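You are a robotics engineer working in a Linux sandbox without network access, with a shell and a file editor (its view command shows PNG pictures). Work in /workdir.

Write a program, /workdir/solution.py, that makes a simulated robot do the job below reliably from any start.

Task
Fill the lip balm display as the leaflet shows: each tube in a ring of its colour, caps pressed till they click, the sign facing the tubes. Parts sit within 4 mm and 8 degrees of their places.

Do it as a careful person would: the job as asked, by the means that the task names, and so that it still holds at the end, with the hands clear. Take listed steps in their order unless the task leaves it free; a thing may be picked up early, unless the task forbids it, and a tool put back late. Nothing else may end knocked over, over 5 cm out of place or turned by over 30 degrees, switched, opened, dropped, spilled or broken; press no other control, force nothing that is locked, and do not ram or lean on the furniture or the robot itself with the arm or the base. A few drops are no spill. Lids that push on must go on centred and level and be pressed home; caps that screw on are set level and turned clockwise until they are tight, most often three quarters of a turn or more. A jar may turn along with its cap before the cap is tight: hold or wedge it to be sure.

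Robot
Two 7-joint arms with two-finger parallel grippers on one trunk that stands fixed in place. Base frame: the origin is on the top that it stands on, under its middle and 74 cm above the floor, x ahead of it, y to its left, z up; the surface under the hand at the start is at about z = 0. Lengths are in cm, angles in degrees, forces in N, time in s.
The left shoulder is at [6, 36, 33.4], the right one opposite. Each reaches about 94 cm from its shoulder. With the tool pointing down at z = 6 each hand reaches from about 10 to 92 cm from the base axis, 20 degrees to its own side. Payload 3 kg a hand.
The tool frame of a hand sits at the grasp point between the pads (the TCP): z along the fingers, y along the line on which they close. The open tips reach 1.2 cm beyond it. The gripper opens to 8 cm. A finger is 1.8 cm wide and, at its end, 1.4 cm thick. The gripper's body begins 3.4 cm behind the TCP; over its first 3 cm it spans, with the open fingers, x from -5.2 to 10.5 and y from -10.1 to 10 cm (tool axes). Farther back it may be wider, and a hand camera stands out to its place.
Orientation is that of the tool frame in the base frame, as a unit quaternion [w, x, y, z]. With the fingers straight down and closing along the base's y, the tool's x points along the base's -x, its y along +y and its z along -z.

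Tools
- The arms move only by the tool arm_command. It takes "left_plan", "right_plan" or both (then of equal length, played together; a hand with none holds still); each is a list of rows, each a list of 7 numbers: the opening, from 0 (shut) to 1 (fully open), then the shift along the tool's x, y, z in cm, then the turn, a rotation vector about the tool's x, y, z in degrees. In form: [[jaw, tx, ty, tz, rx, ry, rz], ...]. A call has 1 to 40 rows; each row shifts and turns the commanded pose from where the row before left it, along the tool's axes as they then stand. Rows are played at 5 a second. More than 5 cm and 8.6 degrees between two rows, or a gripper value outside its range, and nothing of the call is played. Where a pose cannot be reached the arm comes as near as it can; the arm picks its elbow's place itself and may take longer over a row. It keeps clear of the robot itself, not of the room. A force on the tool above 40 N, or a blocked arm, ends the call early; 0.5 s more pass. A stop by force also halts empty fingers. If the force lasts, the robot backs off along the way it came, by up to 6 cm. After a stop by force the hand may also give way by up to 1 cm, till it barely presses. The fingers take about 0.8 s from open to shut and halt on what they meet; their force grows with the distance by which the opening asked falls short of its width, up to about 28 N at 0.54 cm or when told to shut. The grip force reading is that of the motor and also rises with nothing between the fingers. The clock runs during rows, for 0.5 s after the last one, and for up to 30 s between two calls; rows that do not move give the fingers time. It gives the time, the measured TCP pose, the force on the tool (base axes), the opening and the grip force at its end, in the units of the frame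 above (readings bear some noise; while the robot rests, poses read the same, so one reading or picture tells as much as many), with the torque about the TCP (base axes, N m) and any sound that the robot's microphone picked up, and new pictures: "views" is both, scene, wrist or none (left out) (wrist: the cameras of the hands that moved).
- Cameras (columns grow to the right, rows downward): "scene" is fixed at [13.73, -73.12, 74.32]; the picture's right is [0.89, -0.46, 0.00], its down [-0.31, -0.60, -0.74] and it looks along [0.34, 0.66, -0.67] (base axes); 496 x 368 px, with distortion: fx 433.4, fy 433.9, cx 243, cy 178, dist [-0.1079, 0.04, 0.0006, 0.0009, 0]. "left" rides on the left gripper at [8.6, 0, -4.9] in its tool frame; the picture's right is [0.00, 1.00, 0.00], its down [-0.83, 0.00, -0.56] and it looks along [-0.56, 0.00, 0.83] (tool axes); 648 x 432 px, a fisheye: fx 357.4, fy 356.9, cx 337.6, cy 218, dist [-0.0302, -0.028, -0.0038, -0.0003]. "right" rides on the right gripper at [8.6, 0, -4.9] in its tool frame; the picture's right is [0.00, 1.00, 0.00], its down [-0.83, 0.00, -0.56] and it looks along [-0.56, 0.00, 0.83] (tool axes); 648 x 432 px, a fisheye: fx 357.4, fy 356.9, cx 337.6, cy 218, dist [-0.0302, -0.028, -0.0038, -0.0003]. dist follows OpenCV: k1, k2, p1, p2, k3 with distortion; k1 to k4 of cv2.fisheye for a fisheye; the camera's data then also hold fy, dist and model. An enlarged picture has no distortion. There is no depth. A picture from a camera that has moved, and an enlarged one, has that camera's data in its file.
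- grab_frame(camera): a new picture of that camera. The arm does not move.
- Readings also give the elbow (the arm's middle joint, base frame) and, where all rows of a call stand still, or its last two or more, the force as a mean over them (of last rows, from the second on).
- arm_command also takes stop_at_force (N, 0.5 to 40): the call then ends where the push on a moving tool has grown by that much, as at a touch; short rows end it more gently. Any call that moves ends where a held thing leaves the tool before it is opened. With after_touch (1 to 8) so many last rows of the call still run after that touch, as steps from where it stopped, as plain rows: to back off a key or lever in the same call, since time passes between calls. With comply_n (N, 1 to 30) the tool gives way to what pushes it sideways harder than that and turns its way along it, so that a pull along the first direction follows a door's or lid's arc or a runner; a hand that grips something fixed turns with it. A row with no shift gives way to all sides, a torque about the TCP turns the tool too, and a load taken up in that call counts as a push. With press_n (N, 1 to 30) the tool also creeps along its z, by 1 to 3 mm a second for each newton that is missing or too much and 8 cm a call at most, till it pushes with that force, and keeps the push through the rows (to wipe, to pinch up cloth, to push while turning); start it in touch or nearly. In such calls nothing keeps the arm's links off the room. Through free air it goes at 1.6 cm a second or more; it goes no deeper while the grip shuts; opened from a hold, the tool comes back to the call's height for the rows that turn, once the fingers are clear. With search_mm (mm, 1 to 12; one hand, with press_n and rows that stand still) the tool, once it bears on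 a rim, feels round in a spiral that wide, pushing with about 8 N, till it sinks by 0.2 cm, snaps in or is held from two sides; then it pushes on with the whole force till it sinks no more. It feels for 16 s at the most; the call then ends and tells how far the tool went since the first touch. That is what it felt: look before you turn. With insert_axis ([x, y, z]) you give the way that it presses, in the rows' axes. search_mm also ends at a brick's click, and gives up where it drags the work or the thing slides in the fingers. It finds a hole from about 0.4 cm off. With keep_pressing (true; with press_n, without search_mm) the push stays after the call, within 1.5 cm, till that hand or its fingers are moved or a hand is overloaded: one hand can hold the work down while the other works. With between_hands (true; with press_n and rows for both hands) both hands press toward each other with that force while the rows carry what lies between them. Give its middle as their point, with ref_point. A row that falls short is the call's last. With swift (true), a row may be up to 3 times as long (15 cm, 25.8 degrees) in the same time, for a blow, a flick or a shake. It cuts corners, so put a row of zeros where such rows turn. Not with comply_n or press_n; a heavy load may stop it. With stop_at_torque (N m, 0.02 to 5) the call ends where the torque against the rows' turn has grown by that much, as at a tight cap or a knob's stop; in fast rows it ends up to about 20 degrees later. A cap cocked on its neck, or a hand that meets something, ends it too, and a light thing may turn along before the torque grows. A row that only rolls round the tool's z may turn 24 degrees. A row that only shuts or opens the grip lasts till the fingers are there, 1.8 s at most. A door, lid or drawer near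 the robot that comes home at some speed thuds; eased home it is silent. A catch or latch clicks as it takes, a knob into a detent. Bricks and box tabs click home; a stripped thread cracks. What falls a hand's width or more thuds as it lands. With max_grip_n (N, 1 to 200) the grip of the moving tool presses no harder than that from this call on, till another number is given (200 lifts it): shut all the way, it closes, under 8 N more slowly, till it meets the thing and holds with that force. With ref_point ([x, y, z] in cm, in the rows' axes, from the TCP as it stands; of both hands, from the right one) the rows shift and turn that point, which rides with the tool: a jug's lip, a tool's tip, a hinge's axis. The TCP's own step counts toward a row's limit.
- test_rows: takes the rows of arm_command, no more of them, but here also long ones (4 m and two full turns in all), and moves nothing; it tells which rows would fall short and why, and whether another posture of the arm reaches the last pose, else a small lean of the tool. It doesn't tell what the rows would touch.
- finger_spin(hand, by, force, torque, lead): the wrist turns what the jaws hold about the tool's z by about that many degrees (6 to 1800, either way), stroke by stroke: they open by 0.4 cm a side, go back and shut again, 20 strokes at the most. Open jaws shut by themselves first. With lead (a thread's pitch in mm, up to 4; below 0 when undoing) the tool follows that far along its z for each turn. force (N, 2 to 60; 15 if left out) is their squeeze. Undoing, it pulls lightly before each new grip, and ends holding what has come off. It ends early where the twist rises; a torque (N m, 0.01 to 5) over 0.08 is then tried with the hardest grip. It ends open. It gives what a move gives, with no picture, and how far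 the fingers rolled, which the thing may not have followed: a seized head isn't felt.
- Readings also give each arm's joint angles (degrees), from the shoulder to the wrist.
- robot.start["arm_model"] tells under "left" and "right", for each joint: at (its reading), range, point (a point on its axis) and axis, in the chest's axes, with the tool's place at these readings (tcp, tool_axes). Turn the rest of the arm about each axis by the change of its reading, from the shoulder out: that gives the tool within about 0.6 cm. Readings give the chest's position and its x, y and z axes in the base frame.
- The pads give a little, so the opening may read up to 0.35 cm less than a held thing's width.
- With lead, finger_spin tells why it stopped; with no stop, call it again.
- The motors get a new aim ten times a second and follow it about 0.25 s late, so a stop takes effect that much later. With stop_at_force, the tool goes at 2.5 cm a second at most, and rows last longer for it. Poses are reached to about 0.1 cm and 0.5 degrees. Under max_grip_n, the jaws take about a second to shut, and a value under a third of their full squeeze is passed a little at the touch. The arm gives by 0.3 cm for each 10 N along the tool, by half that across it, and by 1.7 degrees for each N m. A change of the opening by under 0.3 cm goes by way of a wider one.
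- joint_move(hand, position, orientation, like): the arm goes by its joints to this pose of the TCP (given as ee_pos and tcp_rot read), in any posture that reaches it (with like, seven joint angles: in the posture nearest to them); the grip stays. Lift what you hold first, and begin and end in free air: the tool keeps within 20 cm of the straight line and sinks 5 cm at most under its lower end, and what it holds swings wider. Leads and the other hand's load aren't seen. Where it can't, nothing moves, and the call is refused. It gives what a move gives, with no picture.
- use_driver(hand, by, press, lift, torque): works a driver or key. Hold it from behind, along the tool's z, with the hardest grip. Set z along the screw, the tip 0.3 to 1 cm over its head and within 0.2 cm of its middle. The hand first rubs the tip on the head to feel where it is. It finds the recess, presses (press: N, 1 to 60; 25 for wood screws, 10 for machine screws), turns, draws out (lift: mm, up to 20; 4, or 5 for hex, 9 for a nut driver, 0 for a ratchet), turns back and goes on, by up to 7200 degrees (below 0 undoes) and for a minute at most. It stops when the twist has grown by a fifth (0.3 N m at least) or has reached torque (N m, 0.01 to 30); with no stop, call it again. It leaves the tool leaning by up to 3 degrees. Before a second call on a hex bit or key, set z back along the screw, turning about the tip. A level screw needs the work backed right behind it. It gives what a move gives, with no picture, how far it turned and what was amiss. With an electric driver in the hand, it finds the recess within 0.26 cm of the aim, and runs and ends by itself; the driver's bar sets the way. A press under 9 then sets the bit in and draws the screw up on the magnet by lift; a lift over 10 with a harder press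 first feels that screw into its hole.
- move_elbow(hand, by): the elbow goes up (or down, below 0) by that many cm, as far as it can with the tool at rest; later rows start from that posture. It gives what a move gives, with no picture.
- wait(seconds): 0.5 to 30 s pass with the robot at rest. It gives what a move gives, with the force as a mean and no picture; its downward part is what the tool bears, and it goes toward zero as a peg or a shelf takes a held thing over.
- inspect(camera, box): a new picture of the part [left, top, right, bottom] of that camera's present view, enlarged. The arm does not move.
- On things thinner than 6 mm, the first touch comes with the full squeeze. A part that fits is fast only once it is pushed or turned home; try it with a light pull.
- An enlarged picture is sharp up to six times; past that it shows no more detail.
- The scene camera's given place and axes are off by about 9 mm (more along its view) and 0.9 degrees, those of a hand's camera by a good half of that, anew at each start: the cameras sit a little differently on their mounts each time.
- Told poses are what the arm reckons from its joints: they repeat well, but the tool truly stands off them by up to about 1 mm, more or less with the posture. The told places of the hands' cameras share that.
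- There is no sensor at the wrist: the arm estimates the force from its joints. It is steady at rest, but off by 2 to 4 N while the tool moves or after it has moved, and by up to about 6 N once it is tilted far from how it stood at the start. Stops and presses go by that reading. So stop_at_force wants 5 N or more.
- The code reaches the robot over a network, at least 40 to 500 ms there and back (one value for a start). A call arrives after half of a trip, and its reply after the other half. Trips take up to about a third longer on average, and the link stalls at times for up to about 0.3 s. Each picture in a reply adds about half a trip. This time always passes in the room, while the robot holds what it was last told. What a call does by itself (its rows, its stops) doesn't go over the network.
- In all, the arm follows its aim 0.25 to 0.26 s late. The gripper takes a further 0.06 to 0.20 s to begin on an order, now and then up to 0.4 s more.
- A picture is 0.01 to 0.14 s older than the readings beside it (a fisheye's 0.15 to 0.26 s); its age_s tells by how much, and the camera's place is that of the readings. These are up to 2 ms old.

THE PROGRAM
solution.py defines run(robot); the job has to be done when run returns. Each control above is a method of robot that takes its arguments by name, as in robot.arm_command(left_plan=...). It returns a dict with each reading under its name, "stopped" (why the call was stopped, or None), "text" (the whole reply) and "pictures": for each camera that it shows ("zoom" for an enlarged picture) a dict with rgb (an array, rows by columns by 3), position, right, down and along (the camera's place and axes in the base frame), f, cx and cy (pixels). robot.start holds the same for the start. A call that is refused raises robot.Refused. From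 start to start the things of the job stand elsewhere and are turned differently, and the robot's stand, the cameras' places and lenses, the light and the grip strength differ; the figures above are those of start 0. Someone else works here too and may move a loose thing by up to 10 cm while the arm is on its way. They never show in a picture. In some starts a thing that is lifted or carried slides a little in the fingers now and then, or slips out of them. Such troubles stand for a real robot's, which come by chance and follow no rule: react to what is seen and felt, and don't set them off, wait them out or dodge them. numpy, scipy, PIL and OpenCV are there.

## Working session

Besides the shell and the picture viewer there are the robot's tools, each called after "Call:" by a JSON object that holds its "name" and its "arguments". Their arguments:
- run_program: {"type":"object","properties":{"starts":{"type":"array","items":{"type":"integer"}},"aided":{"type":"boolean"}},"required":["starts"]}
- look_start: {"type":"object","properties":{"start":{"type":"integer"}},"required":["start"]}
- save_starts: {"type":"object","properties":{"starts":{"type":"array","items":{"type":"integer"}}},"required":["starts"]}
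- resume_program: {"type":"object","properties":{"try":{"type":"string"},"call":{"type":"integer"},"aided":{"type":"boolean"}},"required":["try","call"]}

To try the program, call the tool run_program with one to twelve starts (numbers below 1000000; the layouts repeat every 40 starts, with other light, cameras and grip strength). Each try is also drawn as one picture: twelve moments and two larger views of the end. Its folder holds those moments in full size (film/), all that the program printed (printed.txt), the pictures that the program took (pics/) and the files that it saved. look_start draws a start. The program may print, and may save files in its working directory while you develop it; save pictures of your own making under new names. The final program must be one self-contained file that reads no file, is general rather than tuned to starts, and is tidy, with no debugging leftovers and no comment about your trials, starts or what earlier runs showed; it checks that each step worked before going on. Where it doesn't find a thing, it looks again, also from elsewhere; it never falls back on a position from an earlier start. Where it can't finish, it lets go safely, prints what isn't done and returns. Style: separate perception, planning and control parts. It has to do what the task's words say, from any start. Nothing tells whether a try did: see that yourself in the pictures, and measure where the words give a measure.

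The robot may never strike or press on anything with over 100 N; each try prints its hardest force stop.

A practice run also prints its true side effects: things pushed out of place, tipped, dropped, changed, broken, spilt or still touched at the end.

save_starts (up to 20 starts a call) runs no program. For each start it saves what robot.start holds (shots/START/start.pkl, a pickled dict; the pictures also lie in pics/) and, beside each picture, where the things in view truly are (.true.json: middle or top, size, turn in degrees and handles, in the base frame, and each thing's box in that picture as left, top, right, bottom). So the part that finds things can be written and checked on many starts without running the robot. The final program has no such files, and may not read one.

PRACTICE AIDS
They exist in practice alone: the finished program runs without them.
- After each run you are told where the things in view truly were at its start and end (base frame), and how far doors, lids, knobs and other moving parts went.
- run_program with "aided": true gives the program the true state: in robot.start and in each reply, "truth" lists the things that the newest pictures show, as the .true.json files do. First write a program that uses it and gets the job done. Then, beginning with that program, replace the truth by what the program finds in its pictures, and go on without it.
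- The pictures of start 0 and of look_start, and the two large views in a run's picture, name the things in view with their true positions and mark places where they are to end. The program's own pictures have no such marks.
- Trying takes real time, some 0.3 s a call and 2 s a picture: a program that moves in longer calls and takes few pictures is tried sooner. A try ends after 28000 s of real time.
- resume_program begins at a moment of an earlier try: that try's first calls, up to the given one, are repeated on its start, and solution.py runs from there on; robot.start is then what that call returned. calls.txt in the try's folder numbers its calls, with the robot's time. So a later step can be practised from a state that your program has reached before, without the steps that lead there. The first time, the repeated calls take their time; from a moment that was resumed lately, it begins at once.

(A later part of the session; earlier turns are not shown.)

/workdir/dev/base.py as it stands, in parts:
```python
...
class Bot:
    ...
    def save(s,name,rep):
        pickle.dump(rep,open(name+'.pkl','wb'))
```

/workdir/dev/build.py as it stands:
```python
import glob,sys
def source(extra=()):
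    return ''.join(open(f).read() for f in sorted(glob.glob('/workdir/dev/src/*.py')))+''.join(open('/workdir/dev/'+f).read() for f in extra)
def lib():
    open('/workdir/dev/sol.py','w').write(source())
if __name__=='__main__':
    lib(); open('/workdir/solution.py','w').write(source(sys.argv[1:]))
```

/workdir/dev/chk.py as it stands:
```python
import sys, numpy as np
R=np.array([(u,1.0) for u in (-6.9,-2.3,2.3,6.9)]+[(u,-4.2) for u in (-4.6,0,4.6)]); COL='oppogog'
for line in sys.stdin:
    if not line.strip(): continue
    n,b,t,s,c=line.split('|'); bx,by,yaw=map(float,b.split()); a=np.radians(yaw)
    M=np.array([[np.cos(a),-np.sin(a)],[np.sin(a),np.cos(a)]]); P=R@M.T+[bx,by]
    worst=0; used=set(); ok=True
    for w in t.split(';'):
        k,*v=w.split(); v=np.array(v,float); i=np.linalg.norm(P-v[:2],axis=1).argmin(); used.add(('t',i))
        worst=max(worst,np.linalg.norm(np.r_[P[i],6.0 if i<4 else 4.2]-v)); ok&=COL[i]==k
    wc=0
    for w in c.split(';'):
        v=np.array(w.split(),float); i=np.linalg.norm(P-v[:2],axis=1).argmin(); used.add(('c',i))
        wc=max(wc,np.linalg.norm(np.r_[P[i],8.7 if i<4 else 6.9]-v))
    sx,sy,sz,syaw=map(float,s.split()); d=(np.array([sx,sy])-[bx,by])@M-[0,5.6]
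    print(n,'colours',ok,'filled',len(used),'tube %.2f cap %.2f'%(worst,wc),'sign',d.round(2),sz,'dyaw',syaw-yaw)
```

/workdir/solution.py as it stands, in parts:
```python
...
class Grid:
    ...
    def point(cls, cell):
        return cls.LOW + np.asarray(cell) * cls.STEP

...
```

View /workdir/dev/v.png

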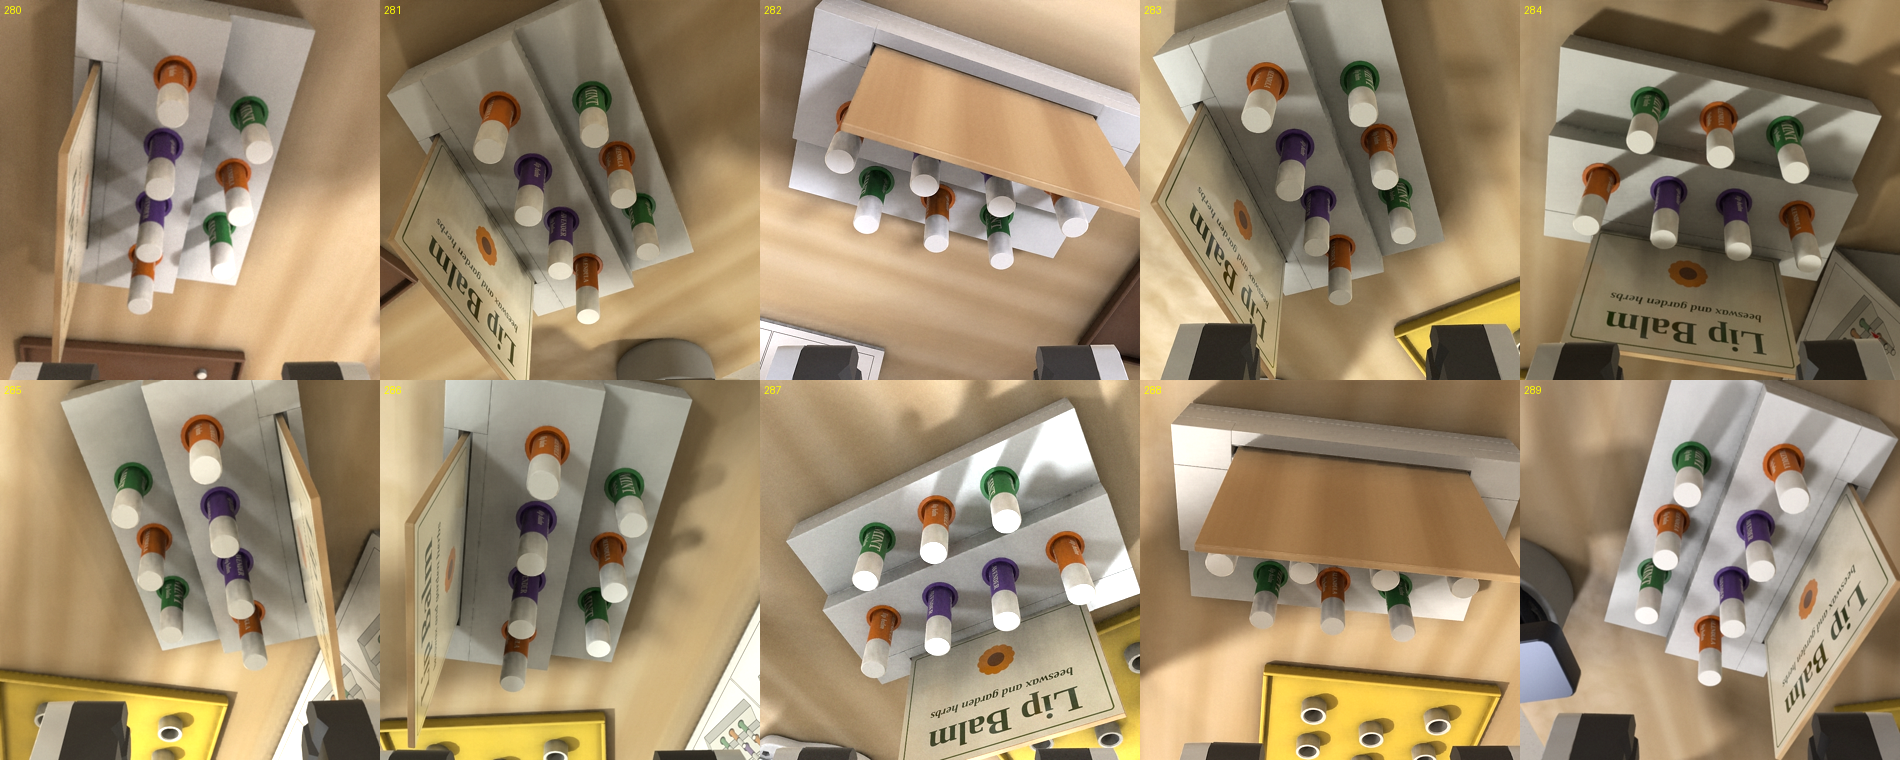

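Call:
{"name": "run_program", "arguments": {"starts": [290,291,292,293,294,295,296,297,298,299], "aided": false}}

```text
start 290: the program ran to its end; ended at 1089 s after 563 calls; force stops 0; side effects: none; picture: runs/028_start290/film.png
truly, at the start (base frame, cm): display block middle [29.2, 11.0, 2.3], turned 5.0 degrees; orange lip balm middle [23.6, -5.4, 3.0], turned -102.0 degrees; purple lip balm middle [30.9, -32.3, 3.0], turned 97.0 degrees; purple lip balm middle [44.4, 9.2, 3.0], turned 158.0 degrees; orange lip balm middle [39.6, -5.3, 3.0], turned -146.0 degrees; green lip balm middle [26.2, -22.4, 3.5], turned -62.0 degrees; orange lip balm middle [39.6, -24.5, 3.5], turned 0.0 degrees; green lip balm middle [22.0, -25.5, 3.5], turned 75.0 degrees; lip balm sign middle [38.5, 38.5, 6.5], turned -90.0 degrees; lip balm cap middle [18.3, 24.6, 1.1], turned 83.0 degrees; lip balm cap middle [38.0, 21.6, 1.1], turned 5.0 degrees; lip balm cap middle [18.0, 36.2, 1.1], turned 80.0 degrees; lip balm cap middle [37.3, 25.1, 1.1], turned -92.0 degrees; lip balm cap middle [46.3, 28.3, 1.1], turned -50.0 degrees; lip balm cap middle [22.4, 54.8, 1.1], turned -41.0 degrees; lip balm cap middle [30.3, 45.0, 1.6], turned 146.0 degrees
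truly, at the end (base frame, cm): display block middle [29.2, 11.1, 2.3], turned 6.0 degrees; orange lip balm middle [36.0, 12.7, 6.0], turned -77.0 degrees; purple lip balm middle [31.4, 12.3, 6.0], turned 73.0 degrees; purple lip balm middle [26.7, 11.8, 6.0], turned -156.0 degrees; orange lip balm middle [22.2, 11.4, 6.0], turned -120.0 degrees; green lip balm middle [25.0, 6.5, 4.2], turned -27.0 degrees; orange lip balm middle [29.5, 6.9, 4.2], turned 55.0 degrees; green lip balm middle [34.1, 7.3, 4.2], turned 101.0 degrees; lip balm sign middle [28.6, 16.8, 9.0], turned 6.0 degrees; lip balm cap middle [29.5, 6.9, 6.9], turned 78.0 degrees; lip balm cap middle [31.4, 12.3, 8.7], turned -99.0 degrees; lip balm cap middle [34.1, 7.3, 6.9], turned 26.0 degrees; lip balm cap middle [26.7, 11.8, 8.7], turned -67.0 degrees; lip balm cap middle [22.2, 11.4, 8.7], turned -94.0 degrees; lip balm cap middle [36.0, 12.7, 8.7], turned -166.0 degrees; lip balm cap middle [25.0, 6.5, 6.9], turned -39.0 degrees
the hand met something beside the white cap
The display is filled.

start 291: the program ran to its end; ended at 869 s after 466 calls; force stops 0; side effects: none; picture: runs/028_start291/film.png
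truly, at the start (base frame, cm): display block middle [23.0, 10.0, 2.3], turned -68.0 degrees; orange lip balm middle [48.8, -2.6, 3.0], turned -6.0 degrees; purple lip balm middle [50.7, 6.9, 3.0], turned -80.0 degrees; purple lip balm middle [23.6, -31.0, 3.0], turned 70.0 degrees; orange lip balm middle [50.6, -32.2, 3.0], turned -119.0 degrees; green lip balm middle [51.5, -14.3, 3.0], turned -115.0 degrees; orange lip balm middle [39.3, 7.9, 3.0], turned -74.0 degrees; green lip balm middle [23.6, -27.0, 3.0], turned -79.0 degrees; lip balm sign middle [41.4, 37.9, 6.5], turned -87.0 degrees; lip balm cap middle [49.4, 39.3, 1.1], turned 60.0 degrees; lip balm cap middle [32.2, 50.9, 1.1], turned -104.0 degrees; lip balm cap middle [52.2, 31.1, 1.1], turned -108.0 degrees; lip balm cap middle [42.0, 13.5, 1.1], turned -105.0 degrees; lip balm cap middle [38.1, 24.1, 1.1], turned -101.0 degrees; lip balm cap middle [37.4, 33.9, 1.6], turned -166.0 degrees; lip balm cap middle [45.9, 14.2, 1.1], turned 136.0 degrees
truly, at the end (base frame, cm): display block middle [23.0, 10.0, 2.3], turned -68.0 degrees; orange lip balm middle [26.5, 3.9, 6.0], turned 76.0 degrees; purple lip balm middle [23.1, 12.5, 6.0], turned 12.0 degrees; purple lip balm middle [24.8, 8.2, 6.0], turned -7.0 degrees; orange lip balm middle [19.1, 8.4, 4.2], turned 33.0 degrees; green lip balm middle [17.4, 12.7, 4.2], turned 67.0 degrees; orange lip balm middle [21.4, 16.7, 6.0], turned -51.0 degrees; green lip balm middle [20.8, 4.2, 4.2], turned -119.0 degrees; lip balm sign middle [28.0, 11.8, 9.0], turned -68.0 degrees; lip balm cap middle [19.1, 8.4, 6.9], turned 2.0 degrees; lip balm cap middle [17.4, 12.7, 6.9], turned 68.0 degrees; lip balm cap middle [24.8, 8.2, 8.7], turned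 138.0 degrees; lip balm cap middle [23.1, 12.5, 8.7], turned -94.0 degrees; lip balm cap middle [26.5, 3.9, 8.7], turned -99.0 degrees; lip balm cap middle [20.8, 4.2, 6.9], turned 26.0 degrees; lip balm cap middle [21.4, 16.7, 8.7], turned -152.0 degrees
The display is filled.

start 292: the program ran to its end; ended at 930 s after 533 calls; force stops 0; side effects: none; picture: runs/028_start292/film.png
truly, at the start (base frame, cm): display block middle [30.5, -5.5, 2.3], turned -90.0 degrees; orange lip balm middle [18.9, -44.8, 3.5], turned 2.0 degrees; purple lip balm middle [32.9, -30.9, 3.5], turned 128.0 degrees; purple lip balm middle [30.3, -20.9, 3.0], turned 64.0 degrees; orange lip balm middle [35.9, -21.0, 3.0], turned 161.0 degrees; green lip balm middle [44.5, -0.1, 3.0], turned 19.0 degrees; orange lip balm middle [18.8, -11.6, 3.0], turned -68.0 degrees; green lip balm middle [22.6, -23.3, 3.0], turned 120.0 degrees; lip balm sign middle [38.5, 23.5, 6.5], turned -90.0 degrees; lip balm cap middle [29.0, 34.9, 1.1], turned 60.0 degrees; lip balm cap middle [19.5, 3.3, 1.1], turned 22.0 degrees; lip balm cap middle [39.1, 8.1, 1.1], turned 45.0 degrees; lip balm cap middle [34.3, 17.5, 1.6], turned -96.0 degrees; lip balm cap middle [45.6, 11.6, 1.1], turned 176.0 degrees; display leaflet middle [57.0, -31.1, 13.3], turned -86.0 degrees; pink sock middle [56.5, 15.8, 1.6], its own corners (two of the hem, then the upper outer ends) [[63.4, 14.8, 1.0], [52.7, 13.8, 4.9], [60.8, 15.7, 0.2], [60.9, 10.2, 0.9]], the middle of its top edge [56.1, 20.2, 0.1], 40% lying open
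truly, at the end (base frame, cm): display block middle [30.5, -5.5, 2.3], turned -90.0 degrees; orange lip balm middle [26.3, -5.5, 4.2], turned 22.0 degrees; purple lip balm middle [31.5, -7.9, 6.0], turned 138.0 degrees; purple lip balm middle [31.5, -3.2, 6.0], turned 74.0 degrees; orange lip balm middle [31.6, 1.4, 6.0], turned -169.0 degrees; green lip balm middle [26.3, -0.9, 4.2], turned -71.0 degrees; orange lip balm middle [31.5, -12.4, 6.0], turned -58.0 degrees; green lip balm middle [26.3, -10.1, 4.2], turned 40.0 degrees; lip balm sign middle [35.9, -5.4, 9.0], turned -90.0 degrees; lip balm cap middle [31.5, -12.4, 8.7], turned -64.0 degrees; lip balm cap middle [26.3, -10.1, 6.9], turned 114.0 degrees; lip balm cap middle [31.5, -3.2, 8.7], turned -26.0 degrees; lip balm cap middle [31.6, 1.4, 8.7], turned 66.0 degrees; lip balm cap middle [26.3, -0.9, 6.9], turned 24.0 degrees; lip balm cap middle [26.3, -5.5, 6.9], turned -145.0 degrees; lip balm cap middle [31.5, -7.9, 8.7], turned 157.0 degrees
The display is filled.

start 293: the program ran to its end; ended at 946 s after 517 calls; force stops 0; side effects: none; picture: runs/028_start293/film.png
truly, at the start (base frame, cm): display block middle [28.8, -4.4, 2.3], turned -1.0 degrees; orange lip balm middle [22.8, -25.5, 3.5], turned 116.0 degrees; purple lip balm middle [29.6, -32.0, 3.5], turned -164.0 degrees; purple lip balm middle [43.3, -6.1, 3.0], turned -51.0 degrees; orange lip balm middle [17.2, -18.3, 3.0], turned 92.0 degrees; green lip balm middle [42.9, -12.0, 3.0], turned 85.0 degrees; orange lip balm middle [23.2, -21.6, 3.5], turned -158.0 degrees; green lip balm middle [13.5, -15.5, 3.0], turned 152.0 degrees; lip balm sign middle [38.5, 35.3, 6.5], turned -86.0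 degrees; lip balm cap middle [20.1, 7.6, 1.1], turned 28.0 degrees; lip balm cap middle [34.3, 21.4, 1.1], turned -52.0 degrees; lip balm cap middle [34.2, 42.6, 1.6], turned -172.0 degrees; lip balm cap middle [30.1, 16.6, 1.1], turned 152.0 degrees; lip balm cap middle [34.9, 34.9, 1.6], turned -127.0 degrees; lip balm cap middle [45.4, 17.0, 1.1], turned 127.0 degrees; display leaflet middle [57.3, -6.9, 13.3], turned -89.0 degrees
truly, at the end (base frame, cm): display block middle [28.8, -4.4, 2.3], turned -1.0 degrees; orange lip balm middle [35.7, -3.5, 6.0], turned 95.0 degrees; purple lip balm middle [31.0, -3.4, 6.0], turned -125.0 degrees; purple lip balm middle [26.5, -3.4, 6.0], turned -172.0 degrees; orange lip balm middle [28.7, -8.5, 4.2], turned 171.0 degrees; green lip balm middle [24.1, -8.5, 4.2], turned 24.0 degrees; orange lip balm middle [21.9, -3.3, 6.0], turned -150.0 degrees; green lip balm middle [33.3, -8.7, 4.2], turned -50.0 degrees; lip balm sign middle [28.9, 1.0, 9.0], turned -1.0 degrees; lip balm cap middle [21.9, -3.3, 8.7], turned 46.0 degrees; lip balm cap middle [31.0, -3.4, 8.7], turned -24.0 degrees; lip balm cap middle [24.1, -8.5, 6.9], turned 178.0 degrees; lip balm cap middle [26.5, -3.4, 8.7], turned 170.0 degrees; lip balm cap middle [33.3, -8.7, 6.9], turned 49.0 degrees; lip balm cap middle [28.7, -8.5, 6.9], turned -28.0 degrees; lip balm cap middle [35.7, -3.5, 8.7], turned 75.0 degrees
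the left arm fell short
The display is filled.

start 294: the program ran to its end; ended at 837 s after 465 calls; force stops 0; side effects: none; picture: runs/028_start294/film.png
truly, at the start (base frame, cm): display block middle [20.3, 4.1, 2.3], turned 72.0 degrees; orange lip balm middle [43.7, -41.3, 3.0], turned -138.0 degrees; purple lip balm middle [16.5, -11.5, 3.0], turned -127.0 degrees; purple lip balm middle [37.6, -2.9, 3.0], turned -62.0 degrees; orange lip balm middle [28.1, -12.3, 3.0], turned -9.0 degrees; green lip balm middle [38.1, -46.6, 3.0], turned 30.0 degrees; orange lip balm middle [20.6, -25.3, 3.0], turned -45.0 degrees; green lip balm middle [37.3, -20.2, 3.5], turned -51.0 degrees; lip balm sign middle [43.5, 28.5, 6.5], turned -90.0 degrees; lip balm cap middle [54.9, 9.4, 1.1], turned 146.0 degrees; lip balm cap middle [54.0, 24.1, 1.1], turned -136.0 degrees; lip balm cap middle [35.3, 4.9, 1.1], turned -35.0 degrees; lip balm cap middle [20.7, 25.4, 1.1], turned 9.0 degrees; lip balm cap middle [22.4, 20.2, 1.1], turned 72.0 degrees; lip balm cap middle [52.1, 16.4, 1.1], turned 54.0 degrees; lip balm cap middle [40.8, 16.3, 1.1], turned 165.0 degrees
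truly, at the end (base frame, cm): display block middle [20.3, 4.1, 2.3], turned 72.0 degrees; orange lip balm middle [21.5, 10.9, 6.0], turned -65.0 degrees; purple lip balm middle [20.1, 6.5, 6.0], turned -135.0 degrees; purple lip balm middle [18.7, 2.1, 6.0], turned -90.0 degrees; orange lip balm middle [17.2, -2.2, 6.0], turned -44.0 degrees; green lip balm middle [25.7, 7.1, 4.2], turned 153.0 degrees; orange lip balm middle [24.3, 2.8, 4.2], turned -123.0 degrees; green lip balm middle [22.8, -1.6, 4.2], turned 41.0 degrees; lip balm sign middle [15.1, 5.6, 9.0], turned 72.0 degrees; lip balm cap middle [20.1, 6.5, 8.7], turned 177.0 degrees; lip balm cap middle [21.5, 10.9, 8.7], turned -174.0 degrees; lip balm cap middle [18.7, 2.1, 8.7], turned -73.0 degrees; lip balm cap middle [25.7, 7.1, 6.9], turned 91.0 degrees; lip balm cap middle [24.3, 2.8, 6.9], turned 154.0 degrees; lip balm cap middle [17.2, -2.2, 8.7], turned -81.0 degrees; lip balm cap middle [22.8, -1.6, 6.9], turned -164.0 degrees
The display is filled.

start 295: the program ran to its end; ended at 806 s after 464 calls; force stops 1, the hardest at 41 N; side effects: none; picture: runs/028_start295/film.png
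truly, at the start (base frame, cm): display block middle [25.7, -3.2, 2.3], turned -174.0 degrees; orange lip balm middle [33.0, -38.5, 3.5], turned 100.0 degrees; purple lip balm middle [39.6, 3.2, 3.0], turned 133.0 degrees; purple lip balm middle [42.2, -20.1, 3.0], turned 97.0 degrees; orange lip balm middle [40.6, -16.4, 3.0], turned -139.0 degrees; green lip balm middle [35.8, -29.8, 3.5], turned 99.0 degrees; orange lip balm middle [20.5, -26.1, 3.0], turned 165.0 degrees; green lip balm middle [50.0, -14.6, 3.0], turned 102.0 degrees; lip balm sign middle [43.5, 23.5, 6.5], turned -90.0 degrees; lip balm cap middle [52.0, 29.7, 1.1], turned -80.0 degrees; lip balm cap middle [36.2, 9.7, 1.1], turned 23.0 degrees; lip balm cap middle [22.0, 21.8, 1.1], turned 114.0 degrees; lip balm cap middle [39.0, 23.9, 1.6], turned 64.0 degrees; lip balm cap middle [21.4, 17.5, 1.1], turned 147.0 degrees; lip balm cap middle [43.8, 9.6, 1.1], turned 81.0 degrees; lip balm cap middle [26.2, 35.8, 1.1], turned -114.0 degrees
truly, at the end (base frame, cm): display block middle [25.7, -3.2, 2.3], turned -174.0 degrees; orange lip balm middle [25.2, 1.0, 4.2], turned -165.0 degrees; purple lip balm middle [28.1, -4.0, 6.0], turned 128.0 degrees; purple lip balm middle [23.5, -4.4, 6.0], turned 63.0 degrees; orange lip balm middle [32.7, -3.5, 6.0], turned -144.0 degrees; green lip balm middle [20.8, 0.5, 4.2], turned -176.0 degrees; orange lip balm middle [18.9, -4.9, 6.0], turned 89.0 degrees; green lip balm middle [29.9, 1.4, 4.2], turned 168.0 degrees; lip balm sign middle [26.2, -8.6, 9.0], turned -174.0 degrees; lip balm cap middle [23.5, -4.4, 8.7], turned -75.0 degrees; lip balm cap middle [28.1, -4.0, 8.7], turned -12.0 degrees; lip balm cap middle [29.9, 1.4, 6.9],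 turned 60.0 degrees; lip balm cap middle [25.2, 1.0, 6.9], turned -102.0 degrees; lip balm cap middle [18.9, -4.9, 8.7], turned -169.0 degrees; lip balm cap middle [32.7, -3.5, 8.7], turned 46.0 degrees; lip balm cap middle [20.8, 0.5, 6.9], turned 102.0 degrees
The display is filled.

start 296: the program ran to its end; ended at 858 s after 458 calls; force stops 0; side effects: none; picture: runs/028_start296/film.png
truly, at the start (base frame, cm): display block middle [37.5, 3.9, 2.3], turned 147.0 degrees; orange lip balm middle [51.6, -18.3, 3.0], turned 79.0 degrees; purple lip balm middle [18.4, -6.9, 3.0], turned 128.0 degrees; purple lip balm middle [29.1, -20.6, 3.5], turned 75.0 degrees; orange lip balm middle [22.5, -8.2, 3.0], turned -125.0 degrees; green lip balm middle [37.5, -10.9, 3.0], turned -153.0 degrees; orange lip balm middle [37.9, -36.7, 3.0], turned 115.0 degrees; green lip balm middle [39.7, -22.8, 3.5], turned 34.0 degrees; lip balm sign middle [41.3, 34.7, 6.5], turned -86.0 degrees; lip balm cap middle [33.8, 37.1, 1.6], turned -144.0 degrees; lip balm cap middle [27.6, 31.6, 1.6], turned 169.0 degrees; lip balm cap middle [20.3, 6.7, 1.1], turned -58.0 degrees; lip balm cap middle [36.1, 19.1, 1.1], turned 160.0 degrees; lip balm cap middle [24.9, 19.6, 1.1], turned 120.0 degrees; lip balm cap middle [54.4, 30.0, 1.1], turned 168.0 degrees; lip balm cap middle [50.2, 22.8, 1.1], turned 117.0 degrees
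truly, at the end (base frame, cm): display block middle [37.5, 3.9, 2.3], turned 147.0 degrees; orange lip balm middle [42.8, -0.6, 6.0], turned 146.0 degrees; purple lip balm middle [38.9, 1.9, 6.0], turned -154.0 degrees; purple lip balm middle [35.1, 4.4, 6.0], turned 102.0 degrees; orange lip balm middle [31.2, 6.9, 6.0], turned -87.0 degrees; green lip balm middle [43.7, 5.0, 4.2], turned -175.0 degrees; orange lip balm middle [39.8, 7.5, 4.2], turned 132.0 degrees; green lip balm middle [35.9, 9.9, 4.2], turned 21.0 degrees; lip balm sign middle [34.6, -0.6, 9.0], turned 147.0 degrees; lip balm cap middle [35.9, 9.9, 6.9], turned 153.0 degrees; lip balm cap middle [39.8, 7.5, 6.9], turned 126.0 degrees; lip balm cap middle [35.1, 4.4, 8.7], turned -90.0 degrees; lip balm cap middle [31.2, 6.9, 8.7], turned 157.0 degrees; lip balm cap middle [43.7, 5.0, 6.9], turned 68.0 degrees; lip balm cap middle [38.9, 1.9, 8.7], turned 127.0 degrees; lip balm cap middle [42.8, -0.6, 8.7], turned 26.0 degrees
The display is filled.

start 297: the program ran to its end; ended at 1006 s after 543 calls; force stops 0; side effects: none; picture: runs/028_start297/film.png
truly, at the start (base frame, cm): display block middle [30.5, -5.6, 2.3], turned -89.0 degrees; orange lip balm middle [29.8, -21.6, 3.0], turned -81.0 degrees; purple lip balm middle [44.4, -18.2, 3.0], turned 36.0 degrees; purple lip balm middle [24.7, -19.4, 3.0], turned -88.0 degrees; orange lip balm middle [33.3, -22.0, 3.0], turned -32.0 degrees; green lip balm middle [21.3, -37.9, 3.5], turned 88.0 degrees; orange lip balm middle [44.9, -35.4, 3.0], turned 6.0 degrees; green lip balm middle [33.9, -47.2, 3.5], turned 30.0 degrees; lip balm sign middle [38.5, 23.5, 6.5], turned -90.0 degrees; lip balm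 cap middle [44.2, 11.2, 1.1], turned -132.0 degrees; lip balm cap middle [45.9, 17.1, 1.1], turned 55.0 degrees; lip balm cap middle [17.1, 32.6, 1.1], turned 44.0 degrees; lip balm cap middle [10.7, 5.1, 1.1], turned 150.0 degrees; lip balm cap middle [19.5, 5.5, 1.1], turned -4.0 degrees; lip balm cap middle [26.1, 29.6, 1.6], turned 68.0 degrees; lip balm cap middle [17.0, 13.3, 1.1], turned -63.0 degrees
truly, at the end (base frame, cm): display block middle [30.5, -5.6, 2.3], turned -89.0 degrees; orange lip balm middle [26.4, -5.7, 4.2], turned -130.0 degrees; purple lip balm middle [31.5, -3.2, 6.0], turned -34.0 degrees; purple lip balm middle [31.6, -7.8, 6.0], turned -116.0 degrees; orange lip balm middle [31.6, -12.4, 6.0], turned 18.0 degrees; green lip balm middle [26.4, -10.2, 4.2], turned 89.0 degrees; orange lip balm middle [31.4, 1.4, 6.0], turned 88.0 degrees; green lip balm middle [26.3, -1.0, 4.2], turned -149.0 degrees; lip balm sign middle [35.9, -5.4, 9.0], turned -89.0 degrees; lip balm cap middle [31.4, 1.4, 8.7], turned 169.0 degrees; lip balm cap middle [31.5, -3.2, 8.7], turned 126.0 degrees; lip balm cap middle [26.4, -10.2, 6.9], turned 159.0 degrees; lip balm cap middle [26.4, -5.7, 6.9], turned -20.0 degrees; lip balm cap middle [31.6, -7.8, 8.7], turned -52.0 degrees; lip balm cap middle [26.3, -1.0, 6.9], turned 50.0 degrees; lip balm cap middle [31.6, -12.4, 8.7], turned -83.0 degrees
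The display is filled.

start 298: the program ran to its end; ended at 886 s after 463 calls; force stops 0; side effects: none; picture: runs/028_start298/film.png
truly, at the start (base frame, cm): display block middle [35.5, -0.5, 2.3], turned -90.0 degrees; orange lip balm middle [31.7, -24.4, 3.5], turned 113.0 degrees; purple lip balm middle [26.0, -25.4, 3.5], turned -71.0 degrees; purple lip balm middle [50.0, -8.5, 3.0], turned 135.0 degrees; orange lip balm middle [45.5, -5.0, 3.0], turned 170.0 degrees; green lip balm middle [41.2, -15.6, 3.0], turned 178.0 degrees; orange lip balm middle [34.6, -40.9, 3.5], turned -124.0 degrees; green lip balm middle [38.8, -39.0, 3.5], turned 164.0 degrees; lip balm sign middle [43.5, 28.5, 6.5], turned -90.0 degrees; lip balm cap middle [49.8, 5.6, 1.1], turned -50.0 degrees; lip balm cap middle [22.1, 1.9, 1.1], turned -125.0 degrees; lip balm cap middle [39.3, 27.0, 1.6], turned 152.0 degrees; lip balm cap middle [24.4, -10.0, 1.1], turned -70.0 degrees; lip balm cap middle [23.8, 44.2, 1.1], turned 63.0 degrees; lip balm cap middle [22.1, 16.9, 1.1], turned -174.0 degrees; lip balm cap middle [12.8, -11.6, 1.1], turned -24.0 degrees
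truly, at the end (base frame, cm): display block middle [35.5, -0.5, 2.3], turned -90.0 degrees; orange lip balm middle [36.5, -7.4, 6.0], turned 122.0 degrees; purple lip balm middle [36.6, -2.8, 6.0], turned -50.0 degrees; purple lip balm middle [36.5, 1.8, 6.0], turned -144.0 degrees; orange lip balm middle [36.5, 6.4, 6.0], turned -100.0 degrees; green lip balm middle [31.3, 4.1, 4.2], turned -84.0 degrees; orange lip balm middle [31.3, -0.4, 4.2], turned 46.0 degrees; green lip balm middle [31.3, -5.1, 4.2], turned -56.0 degrees; lip balm sign middle [40.9, -0.4, 9.0], turned -90.0 degrees; lip balm cap middle [36.5, 6.4, 8.7], turned 30.0 degrees; lip balm cap middle [36.6, -2.8, 8.7], turned -145.0 degrees; lip balm cap middle [31.3, -5.1, 6.9], turned -27.0 degrees; lip balm cap middle [36.5, 1.8, 8.7], turned -20.0 degrees; lip balm cap middle [31.3, -0.4, 6.9], turned -127.0 degrees; lip balm cap middle [36.5, -7.4, 8.7], turned 125.0 degrees; lip balm cap middle [31.3, 4.1, 6.9], turned 55.0 degrees
The display is filled.

start 299: the program ran to its end; ended at 879 s after 485 calls; force stops 0; side effects: none; picture: runs/028_start299/film.png
truly, at the start (base frame, cm): display block middle [38.2, 2.0, 2.3], turned -7.0 degrees; orange lip balm middle [24.5, -11.9, 3.0], turned -65.0 degrees; purple lip balm middle [48.7, -29.9, 3.0], turned 162.0 degrees; purple lip balm middle [29.5, -9.8, 3.0], turned -56.0 degrees; orange lip balm middle [42.7, -37.0, 3.0], turned 100.0 degrees; green lip balm middle [23.2, -22.7, 3.0], turned -31.0 degrees; orange lip balm middle [23.6, -28.1, 3.0], turned -155.0 degrees; green lip balm middle [43.4, -16.0, 3.5], turned 73.0 degrees; lip balm sign middle [43.9, 32.6, 6.5], turned -91.0 degrees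; lip balm cap middle [48.2, 15.6, 1.1], turned 124.0 degrees; lip balm cap middle [52.6, 41.7, 1.1], turned 44.0 degrees; lip balm cap middle [36.7, 27.9, 1.6], turned 84.0 degrees; lip balm cap middle [51.6, 24.5, 1.1], turned -9.0 degrees; display leaflet middle [61.5, -25.7, 13.3], turned -90.0 degrees; pink sock middle [61.5, 25.8, 1.6], its own corners (two of the hem, then the upper outer ends) [[68.4, 24.8, 1.0], [57.7, 23.8, 4.9], [65.8, 25.7, 0.2], [65.9, 20.2, 0.9]], the middle of its top edge [61.1, 30.2, 0.1], 40% lying open; brown parts tray middle [36.9, 32.7, 1.7], turned -91.0 degrees
truly, at the end (base frame, cm): display block middle [38.2, 2.0, 2.3], turned -7.0 degrees; orange lip balm middle [45.1, 2.1, 6.0], turned -12.0 degrees; purple lip balm middle [40.6, 2.7, 6.0], turned -93.0 degrees; purple lip balm middle [36.0, 3.3, 6.0], turned 6.0 degrees; orange lip balm middle [31.5, 3.9, 6.0], turned 161.0 degrees; green lip balm middle [42.2, -2.8, 4.2], turned -18.0 degrees; orange lip balm middle [37.7, -2.2, 4.2], turned -142.0 degrees; green lip balm middle [33.1, -1.5, 4.2], turned 76.0 degrees; lip balm sign middle [39.0, 7.4, 9.0], turned -7.0 degrees; lip balm cap middle [36.0, 3.3, 8.7], turned 146.0 degrees; lip balm cap middle [37.7, -2.2, 6.9], turned 52.0 degrees; lip balm cap middle [31.5, 3.9, 8.7], turned 56.0 degrees; lip balm cap middle [45.1, 2.1, 8.7], turned 100.0 degrees; lip balm cap middle [33.1, -1.5, 6.9], turned -5.0 degrees; lip balm cap middle [42.2, -2.8, 6.9], turned 23.0 degrees; lip balm cap middle [40.6, 2.7, 8.7], turned 113.0 degrees
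The display is filled.
```

```bash
cd /workdir/dev; cat rp.py | head -70; ls ../runs/027_start287/pics | head -50 | tr '\n' ' '; cat ../runs/027_start287/pics/012*.json | head -c 900
```

```text
import build; build.lib()
import sol
from sol import *
import pickle,time,sys,glob,re
np.set_printoptions(precision=2, suppress=True, linewidth=200)
def q2R(q): return Rotation.from_quat([*q[1:],q[0]]).as_matrix()
def unplain(o):
    if isinstance(o,tuple) and o and isinstance(o[0],str) and o[0]=='@':
        import dataclasses
        c=getattr(sol,o[1]); names={f.name for f in dataclasses.fields(c)}
        return c(**{k:unplain(v) for k,v in o[2].items() if k in names})
    if isinstance(o,dict): return {k:unplain(v) for k,v in o.items()}
    if isinstance(o,list): return [unplain(v) for v in o]
    return o
def pic(d,n,cams=None):
    r=pickle.load(open(f'/workdir/runs/{d}/p{n:03d}.pkl','rb')); st=unplain(r['state']); h=r['kw']['camera']
    v=View(list(r['pictures'].values())[0],(cams or st['cams'])[h],np.array(r[h+'_ee_pos']),q2R(r[h+'_tcp_rot']),r[h+'_finger_gap'])
    v.truth=r['truth']; v.scene=st['scene']; v.load=st['loads'][h]; v.hand=h; v.state=st; v.r=r
    return v
def overlay(v,pts,col=(255,0,0),im=None,r=1):
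    im=v.picture['rgb'].copy() if im is None else im
    for p in v.project(pts): cv2.circle(im,tuple((p*16).astype(int).tolist()),int(16*r),col,-1,cv2.LINE_AA,4)
    return im
def bright(im,top=235):
    return np.clip(im.astype(np.float32)*top/np.percentile(im,99.5),0,255).astype(np.uint8)
def sheet(ims,cols,h=400,name='v.png'):
    ims=[cv2.resize(i,(int(i.shape[1]*h/i.shape[0]),h),interpolation=cv2.INTER_AREA) for i in ims]
    rows=[np.hstack(ims[i:i+cols]) for i in range(0,len(ims),cols)]; w=max(r.shape[1] for r in rows)
    cv2.imwrite('/workdir/dev/'+name,np.vstack([np.pad(r,((0,0),(0,w-r.shape[1]),(0,0))) for r in rows])[...,::-1])
def true_part(v,near,kind):
    c=[t for t in v.truth if 'balm' in t['name'] and 'sign' not in t['name'] and ('cap' in t['name'])==(kind=='cap')]
    return min(c,key=lambda t:norms(np.array(t['centre'])-near))
def arms_of(d):
    st=pickle.load(open(f'/workdir/runs/{d}/start.pkl','rb'))
    return [Arm(h,st['arm_model'][h],np.array(st['chest position'])) for h in HANDS]
def survey_of(d,n0=0,n=25):
    s=pic(d,n).state; return [pic(d,k,s['cams']) for k in range(n0,n0+12)], s['scene']
def draw(sc,V):
    P=Grid.plane(0.); im=np.zeros(Grid.SHAPE+(3,)); n=np.zeros(Grid.SHAPE)
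    for v in V:
        m=v.sample(v.open_to([]),P)*np.exp(-np.linalg.norm(P-v.eye,axis=-1)/2+20); im+=v.sample(v.picture['rgb'].astype(np.float32),P)*m[...,None]; n+=m
    im=bright(im/(n[...,None]+1e-30))
    for k,g in enumerate(sc.clutter.gaps): im[(g<0)&(ndimage.maximum_filter(g,3)>0)]=[(0,0,255),(0,255,255),(0,255,0),(255,255,0),(255,0,0)][k]
    for s in sc.solids():
        d=s.distance(P+.6*UP); im[(d<0)&(d>-.3)]=(255,0,255)
    return np.ascontiguousarray(im[::-1,::-1])
000_left.json 000_left.png 000_right.json 000_right.png 000_scene.json 000_scene.png 007_left.json 007_left.png 009_left.json 009_left.png 012_left.json 012_left.png 014_left.json 014_left.png 017_left.json 017_left.png 019_left.json 019_left.png 023_right.json 023_right.png 026_right.json 026_right.png 029_right.json 029_right.png 031_right.json 031_right.png 034_right.json 034_right.png 036_right.json 036_right.png 040_zoom.json 040_zoom.png 044_zoom.json 044_zoom.png 047_zoom.json 047_zoom.png 051_zoom.json 051_zoom.png 055_right.json 055_right.png 057_right.json 057_right.png 060_right.json 060_right.png 062_right.json 062_right.png 065_right.json 065_right.png 067_right.json 067_right.png {"position": [23.93, 13.96, 37.91], "right": [-0.0017, 1.0, 0.006], "down": [0.9971, 0.0012, 0.0755], "along": [0.0755, 0.0061, -0.9971], "f": 357.4, "cx": 337.6, "cy": 218.0, "fy": 356.9, "dist": [-0.0302, -0.028, -0.0038, -0.0003], "model": "fisheye", "age_s": 0.159}
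```

```bash
cd /workdir/dev; cmp ../solution.py bak/solution_027.py && echo same; python chk.py <<'E'
290|29.2 11.1 6|o 36 12.7 6;p 31.4 12.3 6;p 26.7 11.8 6;o 22.2 11.4 6;g 25 6.5 4.2;o 29.5 6.9 4.2;g 34.1 7.3 4.2|28.6 16.8 9 6|29.5 6.9 6.9;31.4 12.3 8.7;34.1 7.3 6.9;26.7 11.8 8.7;22.2 11.4 8.7;36 12.7 8.7;25 6.5 6.9
291|23 10 -68|o 26.5 3.9 6;p 23.1 12.5 6;p 24.8 8.2 6;o 19.1 8.4 4.2;g 17.4 12.7 4.2;o 21.4 16.7 6;g 20.8 4.2 4.2|28 11.8 9 -68|19.1 8.4 6.9;17.4 12.7 6.9;24.8 8.2 8.7;23.1 12.5 8.7;26.5 3.9 8.7;20.8 4.2 6.9;21.4 16.7 8.7
292|30.5 -5.5 -90|o 26.3 -5.5 4.2;p 31.5 -7.9 6;p 31.5 -3.2 6;o 31.6 1.4 6;g 26.3 -0.9 4.2;o 31.5 -12.4 6;g 26.3 -10.1 4.2|35.9 -5.4 9 -90|31.5 -12.4 8.7;26.3 -10.1 6.9;31.5 -3.2 8.7;31.6 1.4 8.7;26.3 -0.9 6.9;26.3 -5.5 6.9;31.5 -7.9 8.7
293|28.8 -4.4 -1|o 35.7 -3.5 6;p 31 -3.4 6;p 26.5 -3.4 6;o 28.7 -8.5 4.2;g 24.1 -8.5 4.2;o 21.9 -3.3 6;g 33.3 -8.7 4.2|28.9 1 9 -1|21.9 -3.3 8.7;31 -3.4 8.7;24.1 -8.5 6.9;26.5 -3.4 8.7;33.3 -8.7 6.9;28.7 -8.5 6.9;35.7 -3.5 8.7
294|20.3 4.1 72|o 21.5 10.9 6;p 20.1 6.5 6;p 18.7 2.1 6;o 17.2 -2.2 6;g 25.7 7.1 4.2;o 24.3 2.8 4.2;g 22.8 -1.6 4.2|15.1 5.6 9 72|20.1 6.5 8.7;21.5 10.9 8.7;18.7 2.1 8.7;25.7 7.1 6.9;24.3 2.8 6.9;17.2 -2.2 8.7;22.8 -1.6 6.9
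295|25.7 -3.2 -174|o 25.2 1 4.2;p 28.1 -4 6;p 23.5 -4.4 6;o 32.7 -3.5 6;g 20.8 0.5 4.2;o 18.9 -4.9 6;g 29.9 1.4 4.2|26.2 -8.6 9 -174|23.5 -4.4 8.7;28.1 -4 8.7;29.9 1.4 6.9;25.2 1 6.9;18.9 -4.9 8.7;32.7 -3.5 8.7;20.8 0.5 6.9
296|37.5 3.9 147|o 42.8 -0.6 6;p 38.9 1.9 6;p 35.1 4.4 6;o 31.2 6.9 6;g 43.7 5 4.2;o 39.8 7.5 4.2;g 35.9 9.9 4.2|34.6 -0.6 9 147|35.9 9.9 6.9;39.8 7.5 6.9;35.1 4.4 8.7;31.2 6.9 8.7;43.7 5 6.9;38.9 1.9 8.7;42.8 -0.6 8.7
297|30.5 -5.6 -89|o 26.4 -5.7 4.2;p 31.5 -3.2 6;p 31.6 -7.8 6;o 31.6 -12.4 6;g 26.4 -10.2 4.2;o 31.4 1.4 6;g 26.3 -1 4.2|35.9 -5.4 9 -89|31.4 1.4 8.7;31.5 -3.2 8.7;26.4 -10.2 6.9;26.4 -5.7 6.9;31.6 -7.8 8.7;26.3 -1 6.9;31.6 -12.4 8.7
298|35.5 -0.5 -90|o 36.5 -7.4 6;p 36.6 -2.8 6;p 36.5 1.8 6;o 36.5 6.4 6;g 31.3 4.1 4.2;o 31.3 -0.4 4.2;g 31.3 -5.1 4.2|40.9 -0.4 9 -90|36.5 6.4 8.7;36.6 -2.8 8.7;31.3 -5.1 6.9;36.5 1.8 8.7;31.3 -0.4 6.9;36.5 -7.4 8.7;31.3 4.1 6.9
299|38.2 2 -7|o 45.1 2.1 6;p 40.6 2.7 6;p 36 3.3 6;o 31.5 3.9 6;g 42.2 -2.8 4.2;o 37.7 -2.2 4.2;g 33.1 -1.5 4.2|39 7.4 9 -7|36 3.3 8.7;37.7 -2.2 6.9;31.5 3.9 8.7;45.1 2.1 8.7;33.1 -1.5 6.9;42.2 -2.8 6.9;40.6 2.7 8.7
E
cat > last.py <<'E'
import sys, glob
from PIL import Image, ImageDraw
ims=[]
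for d in sorted(glob.glob(f'/workdir/runs/{sys.argv[1]}_start*')):
    f=sorted(glob.glob(d+'/pics/*.png'))[-1]
    im=Image.open(f).convert('RGB').resize((300,300)).point(lambda v:min(255,int(v*1.3)))
    ImageDraw.Draw(im).text((4,4),d[-3:],fill='yellow'); ims.append(im)
S=Image.new('RGB',(1500,300*((len(ims)+4)//5)))
for k,im in enumerate(ims): S.paste(im,(300*(k%5),300*(k//5)))
S.save('/workdir/dev/v.png')
E
python last.py 028
python - <<'E'
from PIL import Image, ImageDraw
d='/workdir/runs/027_start287/pics/'
S=Image.new('RGB',(1400,350))
for k,n in enumerate(('040','044','047','051')):
    S.paste(Image.open(d+n+'_zoom.png').convert('RGB').resize((350,350)),(350*k,0))
S.save('/workdir/dev/v2.png')
E
awk '{print $4}' ../runs/028_start295/calls.txt | sort | uniq -c; grep -vE "^[0-9]+ [0-9.]+ s [a-z_]+$" ../runs/028_start295/calls.txt | head
```

```text
same
290 colours True filled 14 tube 0.15 cap 0.15 sign [-0.    0.13] 9.0 dyaw 0.0
291 colours True filled 14 tube 0.09 cap 0.09 sign [ 0.2  -0.29] 9.0 dyaw 0.0
292 colours True filled 14 tube 0.10 cap 0.10 sign [-0.1 -0.2] 9.0 dyaw 0.0
293 colours True filled 14 tube 0.12 cap 0.12 sign [ 0.01 -0.2 ] 9.0 dyaw 0.0
294 colours True filled 14 tube 0.14 cap 0.14 sign [-0.18 -0.19] 9.0 dyaw 0.0
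295 colours True filled 14 tube 0.11 cap 0.11 sign [ 0.07 -0.18] 9.0 dyaw 0.0
296 colours True filled 14 tube 0.11 cap 0.11 sign [-0.02 -0.25] 9.0 dyaw 0.0
297 colours True filled 14 tube 0.11 cap 0.11 sign [-0.11 -0.2 ] 9.0 dyaw 0.0
298 colours True filled 14 tube 0.10 cap 0.10 sign [-0.1 -0.2] 9.0 dyaw 0.0
299 colours True filled 14 tube 0.11 cap 0.11 sign [ 0.14 -0.14] 9.0 dyaw 0.0
    303 arm_command
     44 grab_frame
     69 inspect
      4 joint_move
     44 test_rows
```

View /workdir/dev/v.png

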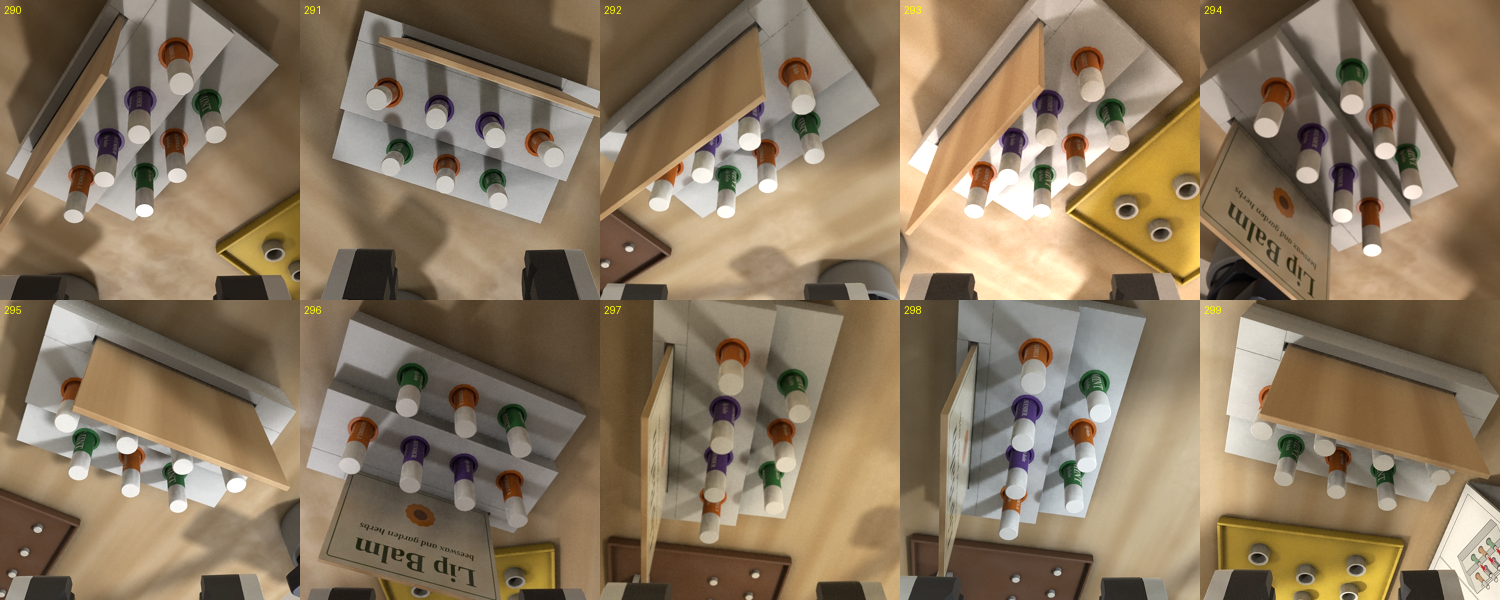

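View /workdir/dev/v2.png

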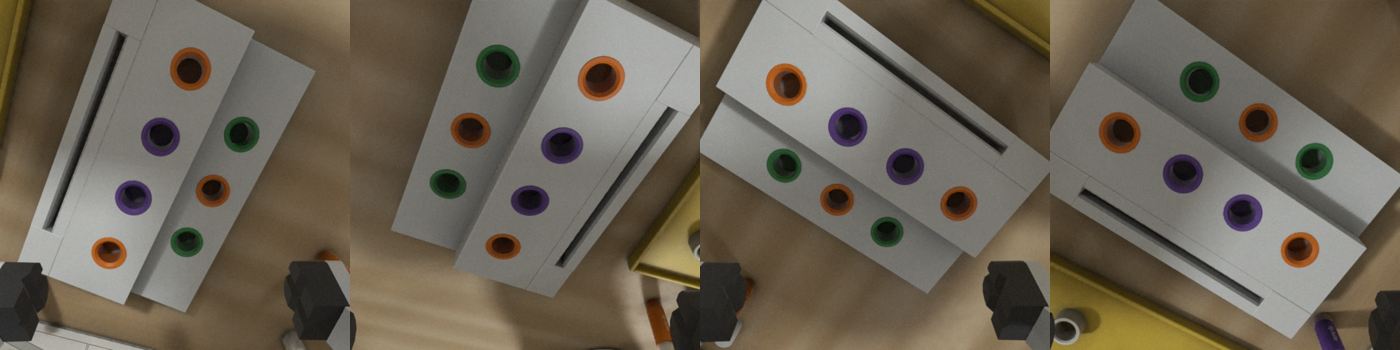

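```bash
cd /workdir/dev; cat x1.py; python build.py rec.py x1.py; wc -l ../solution.py
```

```text
def run(robot):
    job = _S['job'] = Job(Recorder(robot))
    try: print('undone', job.do())
    except Exception: log(_tb.format_exc()); print(_tb.format_exc()[-600:])
    print('t', _S['t'], 'pics', _S['n'], 'calls', _S['k'])
2577 ../solution.py
```

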